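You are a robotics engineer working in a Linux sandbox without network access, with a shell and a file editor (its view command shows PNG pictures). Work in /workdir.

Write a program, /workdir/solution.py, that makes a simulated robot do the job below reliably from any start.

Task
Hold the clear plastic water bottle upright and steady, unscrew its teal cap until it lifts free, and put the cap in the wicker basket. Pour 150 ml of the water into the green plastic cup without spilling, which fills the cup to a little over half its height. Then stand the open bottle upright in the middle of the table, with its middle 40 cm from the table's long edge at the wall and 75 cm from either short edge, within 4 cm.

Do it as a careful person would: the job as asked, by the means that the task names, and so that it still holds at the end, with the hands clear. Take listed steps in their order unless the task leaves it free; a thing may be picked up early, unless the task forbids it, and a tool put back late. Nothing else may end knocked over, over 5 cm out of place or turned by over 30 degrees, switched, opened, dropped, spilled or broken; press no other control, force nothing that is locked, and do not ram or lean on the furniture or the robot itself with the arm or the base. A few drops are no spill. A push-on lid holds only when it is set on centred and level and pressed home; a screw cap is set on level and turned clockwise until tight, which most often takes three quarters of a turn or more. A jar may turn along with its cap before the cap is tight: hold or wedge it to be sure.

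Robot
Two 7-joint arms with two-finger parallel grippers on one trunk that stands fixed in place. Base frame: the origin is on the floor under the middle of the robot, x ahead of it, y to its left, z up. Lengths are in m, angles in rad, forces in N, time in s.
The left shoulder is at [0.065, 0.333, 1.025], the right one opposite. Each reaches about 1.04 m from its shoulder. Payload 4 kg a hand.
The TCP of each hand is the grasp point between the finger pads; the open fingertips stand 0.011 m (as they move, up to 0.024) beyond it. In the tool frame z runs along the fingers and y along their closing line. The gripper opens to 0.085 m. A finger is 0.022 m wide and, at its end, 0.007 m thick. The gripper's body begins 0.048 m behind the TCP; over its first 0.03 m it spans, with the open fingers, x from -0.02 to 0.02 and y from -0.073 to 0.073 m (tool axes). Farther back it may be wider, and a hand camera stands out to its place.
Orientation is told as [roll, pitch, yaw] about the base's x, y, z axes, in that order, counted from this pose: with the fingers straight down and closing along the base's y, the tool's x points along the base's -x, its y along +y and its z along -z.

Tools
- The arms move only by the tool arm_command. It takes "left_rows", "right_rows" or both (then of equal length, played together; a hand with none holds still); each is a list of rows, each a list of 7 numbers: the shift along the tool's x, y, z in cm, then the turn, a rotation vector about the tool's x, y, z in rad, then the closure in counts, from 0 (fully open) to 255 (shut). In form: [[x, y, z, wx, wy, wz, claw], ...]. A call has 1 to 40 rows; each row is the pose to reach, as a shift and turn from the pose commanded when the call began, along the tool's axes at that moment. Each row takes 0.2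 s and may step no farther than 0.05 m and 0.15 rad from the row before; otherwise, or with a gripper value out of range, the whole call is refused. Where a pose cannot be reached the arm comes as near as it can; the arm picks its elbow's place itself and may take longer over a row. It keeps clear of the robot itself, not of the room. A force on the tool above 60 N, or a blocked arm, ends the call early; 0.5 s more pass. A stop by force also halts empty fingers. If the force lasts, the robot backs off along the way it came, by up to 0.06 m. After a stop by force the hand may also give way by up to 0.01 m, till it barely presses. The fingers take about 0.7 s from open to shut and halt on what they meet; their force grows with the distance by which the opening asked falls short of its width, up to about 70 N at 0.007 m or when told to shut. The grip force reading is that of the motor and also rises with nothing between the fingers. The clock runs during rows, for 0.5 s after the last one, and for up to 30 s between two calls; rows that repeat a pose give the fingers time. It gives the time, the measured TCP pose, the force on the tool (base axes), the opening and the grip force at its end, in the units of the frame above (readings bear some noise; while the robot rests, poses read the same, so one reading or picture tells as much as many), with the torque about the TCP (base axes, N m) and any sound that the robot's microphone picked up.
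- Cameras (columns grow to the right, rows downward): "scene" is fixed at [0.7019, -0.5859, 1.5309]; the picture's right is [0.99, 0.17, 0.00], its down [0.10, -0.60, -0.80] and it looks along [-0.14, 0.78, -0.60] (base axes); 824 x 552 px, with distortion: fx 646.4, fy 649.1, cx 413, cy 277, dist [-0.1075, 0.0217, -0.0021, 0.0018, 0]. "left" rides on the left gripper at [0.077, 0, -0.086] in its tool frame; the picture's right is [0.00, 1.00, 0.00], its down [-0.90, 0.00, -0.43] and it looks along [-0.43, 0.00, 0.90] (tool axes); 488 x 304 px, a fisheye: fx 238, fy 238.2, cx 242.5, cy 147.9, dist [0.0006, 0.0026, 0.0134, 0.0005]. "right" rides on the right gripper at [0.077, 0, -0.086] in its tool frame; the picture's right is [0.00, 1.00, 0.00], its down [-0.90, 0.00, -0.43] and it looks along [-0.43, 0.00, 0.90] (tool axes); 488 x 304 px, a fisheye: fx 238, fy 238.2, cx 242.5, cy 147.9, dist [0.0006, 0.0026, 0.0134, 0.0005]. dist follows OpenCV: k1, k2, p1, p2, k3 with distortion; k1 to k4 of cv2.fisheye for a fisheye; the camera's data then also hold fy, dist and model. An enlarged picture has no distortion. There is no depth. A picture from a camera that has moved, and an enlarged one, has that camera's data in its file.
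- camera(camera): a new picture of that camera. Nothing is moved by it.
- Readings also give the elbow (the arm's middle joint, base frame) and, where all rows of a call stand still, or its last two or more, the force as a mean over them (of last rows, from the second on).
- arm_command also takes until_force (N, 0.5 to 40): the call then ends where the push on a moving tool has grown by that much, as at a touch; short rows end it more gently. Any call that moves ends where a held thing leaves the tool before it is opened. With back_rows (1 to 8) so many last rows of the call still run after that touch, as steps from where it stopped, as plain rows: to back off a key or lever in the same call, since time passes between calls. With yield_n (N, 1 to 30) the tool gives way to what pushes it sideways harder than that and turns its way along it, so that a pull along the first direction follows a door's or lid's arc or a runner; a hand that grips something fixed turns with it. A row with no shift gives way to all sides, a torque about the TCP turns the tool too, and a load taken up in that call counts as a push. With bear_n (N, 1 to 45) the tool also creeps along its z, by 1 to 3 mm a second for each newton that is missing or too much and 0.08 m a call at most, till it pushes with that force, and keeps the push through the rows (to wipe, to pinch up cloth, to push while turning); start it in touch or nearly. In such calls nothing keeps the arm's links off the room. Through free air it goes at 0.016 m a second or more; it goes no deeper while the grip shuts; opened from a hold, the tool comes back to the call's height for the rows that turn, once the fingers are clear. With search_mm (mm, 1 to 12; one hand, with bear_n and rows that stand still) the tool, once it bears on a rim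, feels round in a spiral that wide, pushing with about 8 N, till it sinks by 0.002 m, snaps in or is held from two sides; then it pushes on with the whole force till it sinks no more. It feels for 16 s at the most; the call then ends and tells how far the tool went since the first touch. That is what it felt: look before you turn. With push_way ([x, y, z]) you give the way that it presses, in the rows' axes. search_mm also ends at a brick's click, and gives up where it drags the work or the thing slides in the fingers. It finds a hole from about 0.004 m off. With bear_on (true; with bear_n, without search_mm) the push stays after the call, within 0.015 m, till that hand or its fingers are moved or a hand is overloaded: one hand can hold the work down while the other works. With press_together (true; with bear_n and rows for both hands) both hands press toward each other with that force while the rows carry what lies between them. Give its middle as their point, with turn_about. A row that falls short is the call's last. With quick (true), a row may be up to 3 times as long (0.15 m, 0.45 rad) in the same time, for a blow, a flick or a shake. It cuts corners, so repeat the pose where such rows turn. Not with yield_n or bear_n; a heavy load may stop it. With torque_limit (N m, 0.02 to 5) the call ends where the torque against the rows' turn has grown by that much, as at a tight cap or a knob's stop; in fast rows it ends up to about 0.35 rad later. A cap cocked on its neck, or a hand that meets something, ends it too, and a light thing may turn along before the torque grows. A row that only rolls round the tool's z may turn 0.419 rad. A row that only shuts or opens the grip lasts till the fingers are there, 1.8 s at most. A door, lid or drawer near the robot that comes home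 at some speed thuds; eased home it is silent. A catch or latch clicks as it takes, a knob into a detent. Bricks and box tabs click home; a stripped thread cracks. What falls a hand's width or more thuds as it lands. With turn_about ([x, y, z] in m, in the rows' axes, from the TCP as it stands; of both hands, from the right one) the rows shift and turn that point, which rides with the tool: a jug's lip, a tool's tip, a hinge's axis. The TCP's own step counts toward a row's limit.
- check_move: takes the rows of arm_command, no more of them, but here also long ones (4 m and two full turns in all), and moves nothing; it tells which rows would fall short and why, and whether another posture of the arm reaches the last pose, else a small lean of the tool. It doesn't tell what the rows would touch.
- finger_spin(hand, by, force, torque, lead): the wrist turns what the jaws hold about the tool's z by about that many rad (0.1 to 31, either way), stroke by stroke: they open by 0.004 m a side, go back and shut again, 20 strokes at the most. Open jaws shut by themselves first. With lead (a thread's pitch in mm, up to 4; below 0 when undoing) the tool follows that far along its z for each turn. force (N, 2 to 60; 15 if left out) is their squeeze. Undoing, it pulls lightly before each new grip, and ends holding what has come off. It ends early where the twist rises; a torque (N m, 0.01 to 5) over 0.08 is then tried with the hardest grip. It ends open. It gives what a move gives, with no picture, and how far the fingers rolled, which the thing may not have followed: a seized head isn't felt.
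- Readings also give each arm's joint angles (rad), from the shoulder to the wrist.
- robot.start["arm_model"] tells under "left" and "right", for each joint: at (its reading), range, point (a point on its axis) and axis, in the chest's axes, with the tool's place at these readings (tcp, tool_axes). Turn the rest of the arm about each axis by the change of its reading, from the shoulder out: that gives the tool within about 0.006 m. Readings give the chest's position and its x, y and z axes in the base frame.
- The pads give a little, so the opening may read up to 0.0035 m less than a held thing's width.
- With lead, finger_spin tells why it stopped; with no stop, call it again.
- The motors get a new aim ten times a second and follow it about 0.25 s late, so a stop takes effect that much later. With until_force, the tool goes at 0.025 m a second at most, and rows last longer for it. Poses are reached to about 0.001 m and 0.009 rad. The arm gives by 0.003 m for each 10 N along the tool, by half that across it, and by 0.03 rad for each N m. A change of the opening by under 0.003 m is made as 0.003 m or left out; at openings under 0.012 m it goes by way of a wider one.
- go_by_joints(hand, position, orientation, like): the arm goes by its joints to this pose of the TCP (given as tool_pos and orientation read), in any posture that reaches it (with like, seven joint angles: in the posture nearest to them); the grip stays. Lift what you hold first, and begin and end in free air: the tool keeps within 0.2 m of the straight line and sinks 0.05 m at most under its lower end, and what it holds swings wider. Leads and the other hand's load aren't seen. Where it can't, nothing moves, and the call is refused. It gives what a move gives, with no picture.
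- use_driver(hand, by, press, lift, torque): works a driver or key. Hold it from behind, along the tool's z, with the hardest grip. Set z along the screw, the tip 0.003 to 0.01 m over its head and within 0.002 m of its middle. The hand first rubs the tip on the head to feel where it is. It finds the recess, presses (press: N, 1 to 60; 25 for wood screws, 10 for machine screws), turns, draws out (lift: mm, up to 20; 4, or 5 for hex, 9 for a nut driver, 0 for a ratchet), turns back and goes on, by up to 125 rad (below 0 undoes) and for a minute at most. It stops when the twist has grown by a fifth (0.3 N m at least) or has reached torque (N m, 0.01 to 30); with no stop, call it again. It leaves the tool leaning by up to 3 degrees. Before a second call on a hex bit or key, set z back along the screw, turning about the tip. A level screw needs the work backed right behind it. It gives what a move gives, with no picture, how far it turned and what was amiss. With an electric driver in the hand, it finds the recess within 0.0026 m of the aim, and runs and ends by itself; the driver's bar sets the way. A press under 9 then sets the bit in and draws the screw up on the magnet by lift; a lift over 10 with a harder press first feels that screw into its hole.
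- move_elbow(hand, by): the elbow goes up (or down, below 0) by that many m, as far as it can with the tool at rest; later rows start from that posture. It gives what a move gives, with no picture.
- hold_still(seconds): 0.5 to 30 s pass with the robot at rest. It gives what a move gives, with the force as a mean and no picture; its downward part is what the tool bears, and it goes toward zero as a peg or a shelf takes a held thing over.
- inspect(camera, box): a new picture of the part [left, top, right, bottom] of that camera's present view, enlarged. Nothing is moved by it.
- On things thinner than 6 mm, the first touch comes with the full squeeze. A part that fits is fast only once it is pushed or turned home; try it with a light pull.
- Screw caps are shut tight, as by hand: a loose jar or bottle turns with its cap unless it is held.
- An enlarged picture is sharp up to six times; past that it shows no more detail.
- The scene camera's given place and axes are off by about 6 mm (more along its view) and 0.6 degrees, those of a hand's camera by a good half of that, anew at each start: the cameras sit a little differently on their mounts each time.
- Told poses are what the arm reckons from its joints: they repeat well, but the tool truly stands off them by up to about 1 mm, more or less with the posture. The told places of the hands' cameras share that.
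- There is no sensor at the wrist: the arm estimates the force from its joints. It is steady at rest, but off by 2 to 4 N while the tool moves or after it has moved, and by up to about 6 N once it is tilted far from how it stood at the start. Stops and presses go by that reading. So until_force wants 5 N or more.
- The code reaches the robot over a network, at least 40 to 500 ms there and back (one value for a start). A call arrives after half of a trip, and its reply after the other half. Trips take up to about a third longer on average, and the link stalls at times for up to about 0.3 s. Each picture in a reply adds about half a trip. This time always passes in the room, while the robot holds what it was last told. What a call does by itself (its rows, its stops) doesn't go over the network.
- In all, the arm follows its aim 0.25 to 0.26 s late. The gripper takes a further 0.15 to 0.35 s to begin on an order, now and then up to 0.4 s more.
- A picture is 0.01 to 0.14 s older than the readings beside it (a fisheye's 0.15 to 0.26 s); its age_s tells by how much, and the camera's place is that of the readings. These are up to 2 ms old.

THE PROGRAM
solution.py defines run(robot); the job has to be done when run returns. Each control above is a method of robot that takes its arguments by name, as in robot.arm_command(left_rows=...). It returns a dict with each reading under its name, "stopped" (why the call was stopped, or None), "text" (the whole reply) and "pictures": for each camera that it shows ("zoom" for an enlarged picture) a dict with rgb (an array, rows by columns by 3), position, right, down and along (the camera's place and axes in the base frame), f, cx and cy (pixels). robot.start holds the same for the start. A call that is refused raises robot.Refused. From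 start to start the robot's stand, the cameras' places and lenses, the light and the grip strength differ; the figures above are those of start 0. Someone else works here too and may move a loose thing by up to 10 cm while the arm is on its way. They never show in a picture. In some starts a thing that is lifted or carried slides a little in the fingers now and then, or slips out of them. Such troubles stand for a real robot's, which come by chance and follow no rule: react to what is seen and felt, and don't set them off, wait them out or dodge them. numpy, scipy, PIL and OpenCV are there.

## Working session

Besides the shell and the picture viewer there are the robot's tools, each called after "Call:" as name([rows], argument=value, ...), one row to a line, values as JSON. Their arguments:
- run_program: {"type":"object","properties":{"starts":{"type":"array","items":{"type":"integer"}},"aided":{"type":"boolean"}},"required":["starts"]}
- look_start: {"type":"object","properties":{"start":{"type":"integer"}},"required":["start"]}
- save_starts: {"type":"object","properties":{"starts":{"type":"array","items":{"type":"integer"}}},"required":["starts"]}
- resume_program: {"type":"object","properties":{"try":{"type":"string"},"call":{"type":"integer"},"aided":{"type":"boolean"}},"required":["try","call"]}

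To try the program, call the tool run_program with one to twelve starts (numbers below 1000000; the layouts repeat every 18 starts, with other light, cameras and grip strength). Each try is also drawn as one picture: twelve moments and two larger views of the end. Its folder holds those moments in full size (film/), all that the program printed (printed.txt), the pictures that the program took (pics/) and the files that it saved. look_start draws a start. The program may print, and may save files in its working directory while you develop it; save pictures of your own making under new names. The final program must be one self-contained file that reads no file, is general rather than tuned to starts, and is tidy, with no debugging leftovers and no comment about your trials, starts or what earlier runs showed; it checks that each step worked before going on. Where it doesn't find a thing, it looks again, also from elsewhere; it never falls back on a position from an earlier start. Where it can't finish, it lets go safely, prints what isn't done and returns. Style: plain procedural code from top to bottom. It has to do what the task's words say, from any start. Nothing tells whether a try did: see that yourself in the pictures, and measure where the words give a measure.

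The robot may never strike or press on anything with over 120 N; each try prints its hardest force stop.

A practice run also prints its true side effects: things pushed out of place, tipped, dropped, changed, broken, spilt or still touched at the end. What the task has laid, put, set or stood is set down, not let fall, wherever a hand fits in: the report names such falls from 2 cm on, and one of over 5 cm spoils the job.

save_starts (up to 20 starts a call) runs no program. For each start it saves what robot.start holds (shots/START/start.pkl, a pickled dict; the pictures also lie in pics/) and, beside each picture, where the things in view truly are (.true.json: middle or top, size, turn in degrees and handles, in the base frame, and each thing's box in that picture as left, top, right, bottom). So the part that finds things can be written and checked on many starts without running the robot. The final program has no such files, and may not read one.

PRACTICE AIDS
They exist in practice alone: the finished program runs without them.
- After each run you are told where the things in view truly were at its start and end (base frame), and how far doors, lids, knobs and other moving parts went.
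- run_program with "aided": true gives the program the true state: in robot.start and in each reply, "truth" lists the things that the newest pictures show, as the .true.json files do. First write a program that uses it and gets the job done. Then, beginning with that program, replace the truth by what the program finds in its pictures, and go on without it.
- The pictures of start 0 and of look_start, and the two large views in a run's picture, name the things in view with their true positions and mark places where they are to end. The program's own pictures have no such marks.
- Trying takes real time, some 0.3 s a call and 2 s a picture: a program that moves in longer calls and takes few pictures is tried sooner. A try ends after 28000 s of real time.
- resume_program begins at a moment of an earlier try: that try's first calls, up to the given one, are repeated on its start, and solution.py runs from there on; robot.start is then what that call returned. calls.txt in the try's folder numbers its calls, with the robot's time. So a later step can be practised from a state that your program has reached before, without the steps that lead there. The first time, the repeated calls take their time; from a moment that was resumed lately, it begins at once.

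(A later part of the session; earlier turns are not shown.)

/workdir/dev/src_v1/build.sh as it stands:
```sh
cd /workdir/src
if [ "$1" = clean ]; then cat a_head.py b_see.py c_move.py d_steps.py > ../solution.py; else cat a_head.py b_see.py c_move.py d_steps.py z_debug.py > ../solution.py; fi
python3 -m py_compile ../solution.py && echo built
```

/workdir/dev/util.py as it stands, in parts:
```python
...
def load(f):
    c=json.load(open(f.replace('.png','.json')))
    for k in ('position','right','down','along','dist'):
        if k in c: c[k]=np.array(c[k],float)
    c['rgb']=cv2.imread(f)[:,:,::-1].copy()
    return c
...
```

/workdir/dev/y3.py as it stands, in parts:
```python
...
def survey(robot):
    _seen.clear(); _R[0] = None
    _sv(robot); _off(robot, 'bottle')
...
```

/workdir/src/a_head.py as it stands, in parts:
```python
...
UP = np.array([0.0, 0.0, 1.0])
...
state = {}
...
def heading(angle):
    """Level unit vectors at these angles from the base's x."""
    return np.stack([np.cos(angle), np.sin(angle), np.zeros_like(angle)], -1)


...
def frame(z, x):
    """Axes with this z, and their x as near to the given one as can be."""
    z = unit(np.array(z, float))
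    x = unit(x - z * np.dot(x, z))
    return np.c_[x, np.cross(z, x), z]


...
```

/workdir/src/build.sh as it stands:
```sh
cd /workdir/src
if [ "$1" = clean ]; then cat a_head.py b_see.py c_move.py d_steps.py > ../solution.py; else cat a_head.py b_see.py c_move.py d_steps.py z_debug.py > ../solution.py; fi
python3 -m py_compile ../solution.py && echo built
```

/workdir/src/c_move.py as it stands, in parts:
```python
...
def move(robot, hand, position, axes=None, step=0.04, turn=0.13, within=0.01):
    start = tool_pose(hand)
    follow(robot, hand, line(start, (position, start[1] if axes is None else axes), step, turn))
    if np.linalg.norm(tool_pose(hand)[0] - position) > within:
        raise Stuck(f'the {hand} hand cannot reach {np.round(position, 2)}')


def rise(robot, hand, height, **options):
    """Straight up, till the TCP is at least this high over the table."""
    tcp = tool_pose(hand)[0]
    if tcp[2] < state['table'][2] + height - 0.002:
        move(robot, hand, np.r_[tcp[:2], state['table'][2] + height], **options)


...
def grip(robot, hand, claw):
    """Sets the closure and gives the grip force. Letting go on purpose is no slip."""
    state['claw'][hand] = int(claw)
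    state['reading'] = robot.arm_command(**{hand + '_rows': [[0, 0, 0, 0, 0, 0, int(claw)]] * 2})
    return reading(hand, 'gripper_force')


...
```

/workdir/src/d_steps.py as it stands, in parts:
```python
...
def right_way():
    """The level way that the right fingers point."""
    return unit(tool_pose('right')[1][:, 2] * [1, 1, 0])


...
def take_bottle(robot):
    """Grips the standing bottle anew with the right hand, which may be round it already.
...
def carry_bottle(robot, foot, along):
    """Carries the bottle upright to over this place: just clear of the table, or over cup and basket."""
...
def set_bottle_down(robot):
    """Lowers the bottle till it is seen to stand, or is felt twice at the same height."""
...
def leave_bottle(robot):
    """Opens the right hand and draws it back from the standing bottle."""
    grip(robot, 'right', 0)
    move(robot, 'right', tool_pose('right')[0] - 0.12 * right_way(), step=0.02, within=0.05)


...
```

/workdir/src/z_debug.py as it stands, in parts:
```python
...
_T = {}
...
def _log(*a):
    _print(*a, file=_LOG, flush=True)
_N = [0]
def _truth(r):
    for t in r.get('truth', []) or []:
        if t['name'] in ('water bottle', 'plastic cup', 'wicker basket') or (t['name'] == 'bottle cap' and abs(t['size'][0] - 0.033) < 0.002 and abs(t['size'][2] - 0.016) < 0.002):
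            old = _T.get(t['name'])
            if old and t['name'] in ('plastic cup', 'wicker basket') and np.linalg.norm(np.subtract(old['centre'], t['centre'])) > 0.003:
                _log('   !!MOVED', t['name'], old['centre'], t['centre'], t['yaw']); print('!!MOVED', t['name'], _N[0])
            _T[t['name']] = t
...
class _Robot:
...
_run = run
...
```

```bash
cd /workdir; tail -3 runs/061_start4/log.txt | cut -c1-400; grep -c . runs/061_start4/log.txt; grep -h "find_loose_cap" runs/061_start4/log.txt; python3 dev/summ.py runs/061_start* | grep steps | cut -c1-260
cat > dev/y4.py <<'E'

# dev: the robot first displaces the cup or the bottle by 10 cm, then the program runs from there
_run2 = run
class _Later:
    def __init__(s, r, start): s.r = r; s.start = start; s.Refused = r.Refused
    def __getattr__(s, n): return getattr(s.r, n)
def run(robot):
    _T.clear(); _N[0] = 0; _truth(robot.start)
    r = _Robot(robot)
    state.clear()
    state.update(reading=robot.start, claw={'left': 0, 'right': 0}, mount={}, capped=True)
    key = tuple(np.round(robot.start['right_tool_pos'][:2], 3))
    what, deg = _CASES[key]
    d = 0.1 * heading(np.radians(deg))
    print('case', what, deg)
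    survey(r)
    if what == 'bottle':
        take_bottle(r)
        carry_bottle(r, state['bottle'] + d, right_way()); set_bottle_down(r); leave_bottle(r)
    else:
        cup = np.r_[_T['plastic cup']['centre'][:2], 0.79]
        along = heading(0.2); axes = frame(along - 0.5 * UP, UP); z = axes[:, 2]
        move(r, 'right', cup + 0.075 * UP - 0.1 * z + 0.15 * UP, axes, within=0.05)
        move(r, 'right', cup + 0.075 * UP - 0.1 * z, axes, within=0.03)
        move(r, 'right', cup + 0.075 * UP, step=0.015)
        grip(r, 'right', 60)
        move(r, 'right', cup + 0.09 * UP, step=0.015)
        move(r, 'right', cup + d + 0.09 * UP, step=0.015)
        move(r, 'right', cup + d + 0.0755 * UP, step=0.005)
        grip(r, 'right', 0)
        move(r, 'right', cup + d + 0.075 * UP - 0.09 * z, step=0.015, within=0.05)
    rise(r, 'right', 0.36, within=0.1)
    _log('!!PRELUDE DONE')
    print('after prelude', _T['plastic cup']['centre'], _T['water bottle']['centre'])
    n = _N[0]
    _run(_Robot(_Later(robot, state['reading'])))
E
python3 - <<'E'
import pickle,glob,numpy as np
print(sorted(int(p.split('/')[1]) for p in glob.glob('shots/*/start.pkl')))
E
```

```text
  #155 227.2 arm r n=9 p=[0.6823, 0.0616, 0.8904] c=0 w=0.0851 g=0.1 F=[1.6, 1.6, -2.3] Mz=-0.19 q=[0.8, 1.2, -0.0, 1.8, -0.5, -1.4, 0.1] B=[0.801, 0.092, 0.906] tilt=0 yaw=-87.0 inR=[ 15.   2. 123.] cap=[0.574, 0.35, 0.806]  
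  #156 find_bottle -> [0.7983 0.0936 0.7895] cpu=0.02
  #157 229.6 arm r n=8 p=[0.6829, 0.061, 1.0889] c=0 w=0.0851 g=0.1 F=[0.7, -0.1, -3.8] Mz=-0.01 q=[0.8, 0.7, 0.0, 1.8, -0.6, -1.0, 0.3] B=[0.801, 0.092, 0.906] tilt=0 yaw=-87.0 inR=[-183.    1.  122.] cap=[0.574, 0.35, 0.806]  
243
  #69 find_loose_cap -> [0.5715 0.3508 0.7895] cpu=0.02
 steps survey take approach approach carry set_down take sight_cap twist_cap_off stow_cap pour line_up carry carry pour_most top_up stand_upright stand carry set_down | grips 68:63.7/7.4 64:63.7/7.6 68:63.7/6.9 64:63.7/6.8 | twist 1.0363/3.15 1.037/39.9 1.0392
 steps survey take approach approach carry set_down take sight_cap twist_cap_off stow_cap pour line_up carry carry pour_most top_up stand_upright stand carry set_down | grips 68:63.6/6.6 64:63.6/6.9 68:63.6/6.2 64:63.6/7.3 | twist 1.0356/-1.33 1.0363/41.0 1.03
 steps survey take approach approach carry set_down take sight_cap twist_cap_off stow_cap pour line_up carry carry pour_most top_up stand_upright stand carry set_down | grips 68:63.2/7.3 64:63.2/7.9 68:63.2/8.1 64:63.2/7.5 | twist 1.0357/3.1 1.0362/41.6 1.0386
 steps survey take approach approach carry set_down take sight_cap twist_cap_off stow_cap pour line_up carry carry pour_most top_up stand_upright stand carry set_down | grips 68:63.6/7.2 64:63.6/6.8 68:63.6/6.8 64:63.6/6.9 | twist 1.0357/0.82 1.0363/40.5 1.038
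 steps survey take approach approach carry set_down take sight_cap twist_cap_off stow_cap pour line_up carry carry pour_most top_up stand_upright stand carry set_down | grips 68:63.7/7.6 64:63.7/7.8 68:63.7/7.2 64:63.7/7.5 | twist 1.035/1.28 1.0357/40.0 1.038/
 steps survey take approach approach carry set_down take sight_cap twist_cap_off stow_cap pour line_up carry carry pour_most top_up stand_upright stand carry set_down | grips 68:63.2/7.3 64:63.2/7.1 68:63.2/7.6 64:63.2/7.0 | twist 1.0369/-0.35 1.0375/41.1 1.03
 steps survey take approach approach carry set_down take sight_cap twist_cap_off stow_cap pour line_up carry carry pour_most top_up stand_upright stand carry set_down | grips 68:63.7/6.9 64:63.7/6.9 68:63.7/7.0 64:63.7/6.8 | twist 1.0355/-1.28 1.036/38.2 1.038
 steps survey take approach approach carry set_down take sight_cap twist_cap_off stow_cap pour line_up carry carry pour_most top_up stand_upright stand carry set_down | grips 68:63.2/8.2 64:63.2/7.5 68:63.7/6.9 64:63.7/7.6 | twist 1.0355/-0.4 1.0362/39.6 1.038
[0, 1, 2, 3, 4, 5, 6, 7, 8, 9, 10, 11, 12, 13, 14, 15, 16, 17, 18, 19]
```

```bash
cd /workdir; python3 - <<'E' > dev/y4c.py
import pickle,numpy as np
cases=[('bottle',0),('bottle',-90),('bottle',90),('bottle',180),('bottle',-135),('bottle',-45),('cup',90),('cup',180),('cup',0),('cup',-90),('cup',135),('cup',45)]
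out={}
for i,c in enumerate(cases):
    s=pickle.load(open(f'shots/{i}/start.pkl','rb'))
    out[tuple(float(v) for v in np.round(s['right_tool_pos'][:2],3))]=c
assert len(out)==12
print('_CASES =',out)
E
cat dev/y4c.py; sh src/build.sh; cat dev/y4c.py dev/y4.py >> solution.py; python3 -m py_compile solution.py
```

```text
_CASES = {(0.369, -0.072): ('bottle', 0), (0.345, -0.151): ('bottle', -90), (0.436, -0.146): ('bottle', 90), (0.366, -0.085): ('bottle', 180), (0.352, -0.132): ('bottle', -135), (0.434, -0.15): ('bottle', -45), (0.428, -0.166): ('cup', 90), (0.362, -0.103): ('cup', 180), (0.441, -0.128): ('cup', 0), (0.431, -0.161): ('cup', -90), (0.43, -0.162): ('cup', 135), (0.422, -0.183): ('cup', 45)}
built
```

Call:
run_program(starts=[0,1,2,3,4,5,6,7,8,9,10,11], aided=true)

```text
start 0: the program ran to its end; ended at 259 s after 162 calls; force stops 0; side effects: none; picture: runs/062_start0/film.png
truly, at the start (base frame, m): water bottle middle [0.67, 0.12, 0.906], turned -90.0 degrees; plastic cup middle [0.67, -0.08, 0.84], turned -90.0 degrees; wooden table top [0.85, 0.15, 0.79], turned -90.0 degrees; bottle cap middle [0.67, 0.12, 1.018], turned -90.0 degrees
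truly, at the end (base frame, m): water bottle middle [0.845, 0.153, 0.906], turned -89.0 degrees; plastic cup middle [0.67, -0.08, 0.84], turned -90.0 degrees; wooden table top [0.85, 0.15, 0.79], turned -90.0 degrees; wicker basket middle [0.65, 0.4, 0.845], turned 0.0 degrees; bottle cap middle [1.109, 0.057, 0.975], turned -88.0 degrees; bottle cap middle [0.609, 0.39, 0.806], turned 91.0 degrees; bottle cap middle [1.111, 0.176, 0.94], turned -87.0 degrees; flip lid middle [1.085, 0.302, 0.969], turned to -0.0 degrees (shut 0.0, open 150.0); bottle cap middle [1.106, -0.059, 0.975], turned -102.0 degrees; lotion bottle middle [1.109, 0.057, 0.884], turned -88.0 degrees; lotion bottle middle [1.085, 0.302, 0.877], turned -90.0 degrees
truly, parts that move: flip lid turns from 0 (shut) to 150 (open) degrees: -0 at the start, -0 to -0 on the way, -0 at the end; wipes lid turns from 0 (shut) to 172 (open) degrees: 163.2 at the start, 163.2 to 163.2 on the way, 163.2 at the end
case bottle 0
after prelude [0.67, -0.08, 0.84] [0.771, 0.12, 0.906]
The cup holds about 148 ml.

start 1: the program ran to its end; ended at 265 s after 162 calls; force stops 0; side effects: none; picture: runs/062_start1/film.png
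truly, at the start (base frame, m): water bottle middle [0.62, 0.07, 0.906], turned -90.0 degrees; plastic cup middle [0.62, -0.13, 0.84], turned -90.0 degrees; wooden table top [0.8, 0.1, 0.79], turned -90.0 degrees; bottle cap middle [0.62, 0.07, 1.018], turned -90.0 degrees; wicker basket middle [0.6, 0.35, 0.845], turned 0.0 degrees
truly, at the end (base frame, m): water bottle middle [0.791, 0.111, 0.906], turned -59.0 degrees; plastic cup middle [0.618, -0.143, 0.84], turned -89.0 degrees; wooden table top [0.8, 0.1, 0.79], turned -90.0 degrees; wicker basket middle [0.6, 0.35, 0.845], turned 0.0 degrees; bottle cap middle [0.555, 0.352, 0.806], turned 120.0 degrees; bottle cap middle [1.059, 0.007, 0.975], turned -88.0 degrees; flip lid middle [1.035, 0.252, 0.969], turned to -0.0 degrees (shut 0.0, open 150.0); bottle cap middle [1.061, 0.126, 0.94], turned -87.0 degrees; bottle cap middle [1.056, -0.109, 0.975], turned -102.0 degrees; lotion bottle middle [1.035, 0.252, 0.877], turned -90.0 degrees
truly, parts that move: wipes lid turns from 0 (shut) to 172 (open) degrees: 163.2 at the start, 163.2 to 163.2 on the way, 163.2 at the end; flip lid turns from 0 (shut) to 150 (open) degrees: -0 at the start, -0 to -0 on the way, -0 at the end
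case bottle -90
!!MOVED plastic cup 26
after prelude [0.618, -0.143, 0.84] [0.622, -0.031, 0.906]
The cup holds about 149 ml.

start 2: the program ran to its end; ended at 238 s after 164 calls; force stops 0; side effects: none; picture: runs/062_start2/film.png
truly, at the start (base frame, m): water bottle middle [0.67, 0.07, 0.906], turned -90.0 degrees; plastic cup middle [0.67, -0.13, 0.84], turned -90.0 degrees; wooden table top [0.85, 0.1, 0.79], turned -90.0 degrees; bottle cap middle [0.67, 0.07, 1.018], turned -90.0 degrees; wicker basket middle [0.65, 0.35, 0.845], turned 0.0 degrees
truly, at the end (base frame, m): water bottle middle [0.85, 0.098, 0.906], turned -118.0 degrees; plastic cup middle [0.67, -0.13, 0.84], turned -90.0 degrees; wooden table top [0.85, 0.1, 0.79], turned -90.0 degrees; wicker basket middle [0.65, 0.35, 0.845], turned 0.0 degrees; bottle cap middle [1.109, 0.007, 0.975], turned -88.0 degrees; bottle cap middle [1.111, 0.126, 0.94], turned -87.0 degrees; bottle cap middle [0.614, 0.346, 0.806], turned 60.0 degrees; flip lid middle [1.085, 0.252, 0.969], turned to -0.0 degrees (shut 0.0, open 150.0); bottle cap middle [1.106, -0.109, 0.975], turned -102.0 degrees; lotion bottle middle [1.109, 0.007, 0.884], turned -88.0 degrees; lotion bottle middle [1.085, 0.252, 0.877], turned -90.0 degrees
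truly, parts that move: flip lid turns from 0 (shut) to 150 (open) degrees: -0 at the start, -0 to -0 on the way, -0 at the end; wipes lid turns from 0 (shut) to 172 (open) degrees: 163.2 at the start, 163.2 to 163.2 on the way, 163.2 at the end
case bottle 90
after prelude [0.67, -0.13, 0.84] [0.671, 0.171, 0.906]
The cup holds about 148 ml.

start 3: the program ran to its end; ended at 241 s after 148 calls; force stops 0; side effects: none; picture: runs/062_start3/film.png
truly, at the start (base frame, m): water bottle middle [0.67, 0.12, 0.906], turned -90.0 degrees; plastic cup middle [0.67, -0.08, 0.84], turned -90.0 degrees; wooden table top [0.85, 0.15, 0.79], turned -90.0 degrees; bottle cap middle [0.67, 0.12, 1.018], turned -90.0 degrees
truly, at the end (base frame, m): water bottle middle [0.845, 0.164, 0.906], turned -88.0 degrees; plastic cup middle [0.67, -0.08, 0.84], turned -90.0 degrees; wooden table top [0.85, 0.15, 0.79], turned -90.0 degrees; wicker basket middle [0.65, 0.4, 0.845], turned 0.0 degrees; bottle cap middle [1.109, 0.057, 0.975], turned -88.0 degrees; bottle cap middle [0.61, 0.404, 0.806], turned 102.0 degrees; flip lid middle [1.085, 0.302, 0.969], turned to -0.0 degrees (shut 0.0, open 150.0); bottle cap middle [1.111, 0.176, 0.94], turned -87.0 degrees; bottle cap middle [1.106, -0.059, 0.975], turned -102.0 degrees; lotion bottle middle [1.085, 0.302, 0.877], turned -90.0 degrees; lotion bottle middle [1.109, 0.057, 0.884], turned -88.0 degrees
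truly, parts that move: wipes lid turns from 0 (shut) to 172 (open) degrees: 163.2 at the start, 163.2 to 163.2 on the way, 163.2 at the end; flip lid turns from 0 (shut) to 150 (open) degrees: -0 at the start, -0 to -0 on the way, -0 at the end
case bottle 180
after prelude [0.67, -0.08, 0.84] [0.571, 0.121, 0.906]
The cup holds about 150 ml.

start 4: the program crashed; ended at 45 s after 26 calls; force stops 0; side effects: none; picture: runs/062_start4/film.png
truly, at the start (base frame, m): water bottle middle [0.62, 0.07, 0.906], turned -90.0 degrees; plastic cup middle [0.62, -0.13, 0.84], turned -90.0 degrees; wooden table top [0.8, 0.1, 0.79], turned -90.0 degrees; bottle cap middle [0.62, 0.07, 1.018], turned -90.0 degrees; wicker basket middle [0.6, 0.35, 0.845], turned 0.0 degrees
truly, at the end (base frame, m): water bottle middle [0.55, 0.0, 0.906], turned -90.0 degrees; plastic cup middle [0.62, -0.13, 0.84], turned -90.0 degrees; wooden table top [0.8, 0.1, 0.79], turned -90.0 degrees; bottle cap middle [0.55, 0.0, 1.018], turned -90.0 degrees; wicker basket middle [0.6, 0.35, 0.845], turned 0.0 degrees
case bottle -135
Traceback (most recent call last):
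  File "solution.py", line 1084, in run
    rise(r, 'right', 0.36, within=0.1)
    ~~~~^^^^^^^^^^^^^^^^^^^^^^^^^^^^^^
  File "solution.py", line 372, in rise
    move(robot, hand, np.r_[tcp[:2], state['table'][2] + height], **options)
    ~~~~^^^^^^^^^^^^^^^^^^^^^^^^^^^^^^^^^^^^^^^^^^^^^^^^^^^^^^^^^^^^^^^^^^^^
  File "solution.py", line 365, in move
    raise Stuck(f'the {hand} hand cannot reach {np.round(position, 2)}')
<run_path>.Stuck: the right hand cannot reach [ 0.43 -0.03  1.15]

start 5: the program ran to its end; ended at 241 s after 169 calls; force stops 0; side effects: none; picture: runs/062_start5/film.png
truly, at the start (base frame, m): water bottle middle [0.67, 0.07, 0.906], turned -90.0 degrees; plastic cup middle [0.67, -0.13, 0.84], turned -90.0 degrees; wooden table top [0.85, 0.1, 0.79], turned -90.0 degrees; bottle cap middle [0.67, 0.07, 1.018], turned -90.0 degrees
truly, at the end (base frame, m): water bottle middle [0.851, 0.106, 0.906], turned -58.0 degrees; plastic cup middle [0.662, -0.138, 0.84], turned -74.0 degrees; wooden table top [0.85, 0.1, 0.79], turned -90.0 degrees; wicker basket middle [0.65, 0.35, 0.845], turned 0.0 degrees; bottle cap middle [1.109, 0.007, 0.975], turned -88.0 degrees; bottle cap middle [1.111, 0.126, 0.94], turned -87.0 degrees; flip lid middle [1.085, 0.252, 0.969], turned to -0.0 degrees (shut 0.0, open 150.0); bottle cap middle [1.106, -0.109, 0.975], turned -102.0 degrees; lotion bottle middle [1.109, 0.007, 0.884], turned -88.0 degrees; lotion bottle middle [1.085, 0.252, 0.877], turned -90.0 degrees
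truly, parts that move: flip lid turns from 0 (shut) to 150 (open) degrees: -0 at the start, -0 to -0 on the way, -0 at the end; wipes lid turns from 0 (shut) to 172 (open) degrees: 163.2 at the start, 163.2 to 163.2 on the way, 163.2 at the end
case bottle -45
!!MOVED plastic cup 25
after prelude [0.662, -0.138, 0.84] [0.741, -0.001, 0.906]
The cup holds about 148 ml.

start 6: the program ran to its end; ended at 243 s after 165 calls; force stops 0; side effects: beaker was pushed out of place; picture: runs/062_start6/film.png
truly, at the start (base frame, m): water bottle middle [0.67, 0.12, 0.906], turned -90.0 degrees; plastic cup middle [0.67, -0.08, 0.84], turned -90.0 degrees; wooden table top [0.85, 0.15, 0.79], turned -90.0 degrees; bottle cap middle [0.67, 0.12, 1.018], turned -90.0 degrees
truly, at the end (base frame, m): water bottle middle [0.861, 0.197, 0.906], turned -59.0 degrees; plastic cup middle [0.67, 0.019, 0.84], turned -90.0 degrees; wooden table top [0.85, 0.15, 0.79], turned -90.0 degrees; wicker basket middle [0.65, 0.4, 0.845], turned 0.0 degrees; flip lid middle [1.085, 0.302, 0.969], turned to -0.0 degrees (shut 0.0, open 150.0); bottle cap middle [0.625, 0.406, 0.806], turned 121.0 degrees; bottle cap middle [1.111, 0.176, 0.94], turned -87.0 degrees; bottle cap middle [1.109, 0.057, 0.975], turned -88.0 degrees; lotion bottle middle [1.085, 0.302, 0.877], turned -90.0 degrees; powder bottle middle [1.111, 0.176, 0.863], turned -87.0 degrees; bottle cap middle [1.106, -0.059, 0.975], turned -102.0 degrees; lotion bottle middle [1.109, 0.057, 0.884], turned -88.0 degrees
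truly, parts that move: wipes lid turns from 0 (shut) to 172 (open) degrees: 163.2 at the start, 163.2 to 163.2 on the way, 163.2 at the end; flip lid turns from 0 (shut) to 150 (open) degrees: -0 at the start, -0 to -0 on the way, -0 at the end
case cup 90
!!MOVED plastic cup 9
!!MOVED plastic cup 10
!!MOVED plastic cup 11
after prelude [0.67, 0.019, 0.84] [0.67, 0.12, 0.906]
The cup holds about 196 ml.
Not done: the amount is not 150 ml.

start 7: the program crashed; ended at 39 s after 14 calls; force stops 0; side effects: beaker tipped; beaker was pushed out of place; picture: runs/062_start7/film.png
truly, at the start (base frame, m): water bottle middle [0.62, 0.07, 0.906], turned -90.0 degrees; plastic cup middle [0.62, -0.13, 0.84], turned -90.0 degrees; wooden table top [0.8, 0.1, 0.79], turned -90.0 degrees; bottle cap middle [0.62, 0.07, 1.018], turned -90.0 degrees
truly, at the end (base frame, m): water bottle middle [0.62, 0.07, 0.906], turned -90.0 degrees; plastic cup middle [0.603, -0.153, 0.822], turned 18.0 degrees; wooden table top [0.8, 0.1, 0.79], turned -90.0 degrees; bottle cap middle [0.62, 0.07, 1.018], turned -90.0 degrees; wet wipe middle [0.651, -0.445, 0.826], its own corners [[0.591, -0.418, 0.816], [0.712, -0.433, 0.816], [0.716, -0.397, 0.827], [0.604, -0.407, 0.831]], 47% lying open; wet wipes pack middle [0.647, -0.458, 0.812], turned -7.0 degrees; wipes lid middle [0.639, -0.521, 0.845], turned to 163.2 degrees (shut 0.0, open 172.0)
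truly, parts that move: wipes lid turns from 0 (shut) to 172 (open) degrees: 163.2 at the start, 163.2 to 163.2 on the way, 163.2 at the end
case cup 180
!!MOVED plastic cup 6
!!MOVED plastic cup 7
!!MOVED plastic cup 8
Traceback (most recent call last):
  File "solution.py", line 1083, in run
    move(r, 'right', cup + d + 0.075 * UP - 0.09 * z, step=0.015, within=0.05)
    ~~~~^^^^^^^^^^^^^^^^^^^^^^^^^^^^^^^^^^^^^^^^^^^^^^^^^^^^^^^^^^^^^^^^^^^^^^
  File "solution.py", line 365, in move
    raise Stuck(f'the {hand} hand cannot reach {np.round(position, 2)}')
<run_path>.Stuck: the right hand cannot reach [ 0.44 -0.15  0.91]

start 8: the program crashed; ended at 37 s after 11 calls; force stops 0; side effects: beaker was pushed out of place; beaker is still touched; picture: runs/062_start8/film.png
truly, at the start (base frame, m): water bottle middle [0.67, 0.07, 0.906], turned -90.0 degrees; plastic cup middle [0.67, -0.13, 0.84], turned -90.0 degrees; wooden table top [0.85, 0.1, 0.79], turned -90.0 degrees; bottle cap middle [0.67, 0.07, 1.018], turned -90.0 degrees; wicker basket middle [0.65, 0.35, 0.845], turned 0.0 degrees
truly, at the end (base frame, m): water bottle middle [0.67, 0.07, 0.906], turned -90.0 degrees; plastic cup middle [0.793, -0.125, 0.846], turned -99.0 degrees; wooden table top [0.85, 0.1, 0.79], turned -90.0 degrees; bottle cap middle [0.67, 0.07, 1.018], turned -90.0 degrees; wet wipe middle [0.701, -0.445, 0.826], its own corners [[0.641, -0.418, 0.816], [0.762, -0.432, 0.816], [0.766, -0.397, 0.827], [0.654, -0.407, 0.831]], 47% lying open; lotion bottle middle [1.106, -0.109, 0.884], turned -102.0 degrees; wet wipes pack middle [0.697, -0.458, 0.812], turned -7.0 degrees; bottle cap middle [1.106, -0.109, 0.975], turned -102.0 degrees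; lotion bottle middle [1.109, 0.007, 0.884], turned -88.0 degrees; bottle cap middle [1.109, 0.007, 0.975], turned -88.0 degrees; wipes lid middle [0.689, -0.521, 0.845], turned to 163.2 degrees (shut 0.0, open 172.0); powder bottle middle [1.111, 0.126, 0.863], turned -87.0 degrees; bottle cap middle [1.111, 0.126, 0.94], turned -87.0 degrees
truly, parts that move: wipes lid turns from 0 (shut) to 172 (open) degrees: 163.2 at the start, 163.2 to 163.2 on the way, 163.2 at the end
case cup 0
!!MOVED plastic cup 9
!!MOVED plastic cup 10
Traceback (most recent call last):
  File "solution.py", line 1080, in run
    move(r, 'right', cup + d + 0.09 * UP, step=0.015)
    ~~~~^^^^^^^^^^^^^^^^^^^^^^^^^^^^^^^^^^^^^^^^^^^^^
  File "solution.py", line 363, in move
    follow(robot, hand, line(start, (position, start[1] if axes is None else axes), step, turn))
    ~~~~~~^^^^^^^^^^^^^^^^^^^^^^^^^^^^^^^^^^^^^^^^^^^^^^^^^^^^^^^^^^^^^^^^^^^^^^^^^^^^^^^^^^^^^^
  File "solution.py", line 347, in follow
    if play(robot, hand, rows, **options):
       ~~~~^^^^^^^^^^^^^^^^^^^^^^^^^^^^^^
  File "solution.py", line 337, in play
    raise Slipped(f'the {hand} hand lost its hold')
<run_path>.Slipped: the right hand lost its hold

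start 9: the program ran to its end; ended at 274 s after 147 calls; force stops 0; side effects: beaker was pushed out of place; picture: runs/062_start9/film.png
truly, at the start (base frame, m): water bottle middle [0.62, 0.07, 0.906], turned -90.0 degrees; plastic cup middle [0.62, -0.13, 0.84], turned -90.0 degrees; wooden table top [0.8, 0.1, 0.79], turned -90.0 degrees; bottle cap middle [0.62, 0.07, 1.018], turned -90.0 degrees; wicker basket middle [0.6, 0.35, 0.845], turned 0.0 degrees
truly, at the end (base frame, m): water bottle middle [0.796, 0.104, 0.906], turned 1.0 degrees; plastic cup middle [0.599, -0.035, 0.84], turned -59.0 degrees; wooden table top [0.8, 0.1, 0.79], turned -90.0 degrees; bottle cap middle [1.059, 0.007, 0.975], turned -88.0 degrees; bottle cap middle [1.056, -0.109, 0.975], turned -102.0 degrees; bottle cap middle [1.061, 0.126, 0.94], turned -87.0 degrees; lotion bottle middle [1.059, 0.007, 0.884], turned -88.0 degrees; lotion bottle middle [1.056, -0.109, 0.884], turned -102.0 degrees; flip lid middle [1.035, 0.252, 0.969], turned to -0.0 degrees (shut 0.0, open 150.0); powder bottle middle [1.061, 0.126, 0.863], turned -87.0 degrees; wicker basket middle [0.6, 0.35, 0.845], turned 0.0 degrees; bottle cap middle [0.562, 0.351, 0.806], turned 124.0 degrees; lotion bottle middle [1.035, 0.252, 0.877], turned -90.0 degrees
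truly, parts that move: wipes lid turns from 0 (shut) to 172 (open) degrees: 163.2 at the start, 163.2 to 163.2 on the way, 163.2 at the end; flip lid turns from 0 (shut) to 150 (open) degrees: -0 at the start, -0 to -0 on the way, -0 at the end
case cup -90
!!MOVED plastic cup 6
!!MOVED plastic cup 7
after prelude [0.599, -0.035, 0.84] [0.62, 0.07, 0.906]
The cup holds about 153 ml.

start 10: the program ran to its end; ended at 275 s after 166 calls; force stops 0; side effects: beaker was pushed out of place; picture: runs/062_start10/film.png
truly, at the start (base frame, m): water bottle middle [0.67, 0.07, 0.906], turned -90.0 degrees; plastic cup middle [0.67, -0.13, 0.84], turned -90.0 degrees; wooden table top [0.85, 0.1, 0.79], turned -90.0 degrees; bottle cap middle [0.67, 0.07, 1.018], turned -90.0 degrees
truly, at the end (base frame, m): water bottle middle [0.846, 0.116, 0.906], turned -89.0 degrees; plastic cup middle [0.606, -0.063, 0.84], turned -96.0 degrees; wooden table top [0.85, 0.1, 0.79], turned -90.0 degrees; wicker basket middle [0.65, 0.35, 0.845], turned 0.0 degrees; bottle cap middle [0.612, 0.344, 0.806], turned 108.0 degrees; bottle cap middle [1.109, 0.007, 0.975], turned -88.0 degrees; flip lid middle [1.085, 0.252, 0.969], turned to -0.0 degrees (shut 0.0, open 150.0); bottle cap middle [1.111, 0.126, 0.94], turned -87.0 degrees; bottle cap middle [1.106, -0.109, 0.975], turned -102.0 degrees; lotion bottle middle [1.085, 0.252, 0.877], turned -90.0 degrees; lotion bottle middle [1.109, 0.007, 0.884], turned -88.0 degrees
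truly, parts that move: wipes lid turns from 0 (shut) to 172 (open) degrees: 163.2 at the start, 163.2 to 163.2 on the way, 163.2 at the end; flip lid turns from 0 (shut) to 150 (open) degrees: -0 at the start, -0 to -0 on the way, -0 at the end
case cup 135
!!MOVED plastic cup 9
!!MOVED plastic cup 10
!!MOVED plastic cup 11
after prelude [0.598, -0.059, 0.84] [0.67, 0.07, 0.906]
!!MOVED plastic cup 26
!!MOVED plastic cup 29
The cup holds about 219 ml.
Not done: the amount is not 150 ml.

start 11: the program ran to its end; ended at 242 s after 162 calls; force stops 0; side effects: beaker was pushed out of place; picture: runs/062_start11/film.png
truly, at the start (base frame, m): water bottle middle [0.62, 0.07, 0.906], turned -90.0 degrees; plastic cup middle [0.62, -0.13, 0.84], turned -90.0 degrees; wooden table top [0.8, 0.1, 0.79], turned -90.0 degrees; bottle cap middle [0.62, 0.07, 1.018], turned -90.0 degrees; wicker basket middle [0.6, 0.35, 0.845], turned 0.0 degrees
truly, at the end (base frame, m): water bottle middle [0.803, 0.117, 0.906], turned -89.0 degrees; plastic cup middle [0.691, -0.059, 0.84], turned -90.0 degrees; wooden table top [0.8, 0.1, 0.79], turned -90.0 degrees; wicker basket middle [0.6, 0.35, 0.845], turned 0.0 degrees; bottle cap middle [1.059, 0.007, 0.975], turned -88.0 degrees; bottle cap middle [0.566, 0.346, 0.806], turned 91.0 degrees; flip lid middle [1.035, 0.252, 0.969], turned to -0.0 degrees (shut 0.0, open 150.0); bottle cap middle [1.061, 0.126, 0.94], turned -87.0 degrees; bottle cap middle [1.056, -0.109, 0.975], turned -102.0 degrees; lotion bottle middle [1.035, 0.252, 0.877], turned -90.0 degrees; lotion bottle middle [1.059, 0.007, 0.884], turned -88.0 degrees; powder bottle middle [1.061, 0.126, 0.863], turned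 -87.0 degrees
truly, parts that move: wipes lid turns from 0 (shut) to 172 (open) degrees: 163.2 at the start, 163.2 to 163.2 on the way, 163.2 at the end; flip lid turns from 0 (shut) to 150 (open) degrees: -0 at the start, -0 to -0 on the way, -0 at the end
case cup 45
!!MOVED plastic cup 9
!!MOVED plastic cup 10
!!MOVED plastic cup 11
after prelude [0.691, -0.059, 0.84] [0.62, 0.07, 0.906]
The cup holds about 219 ml.
Not done: the amount is not 150 ml.
```

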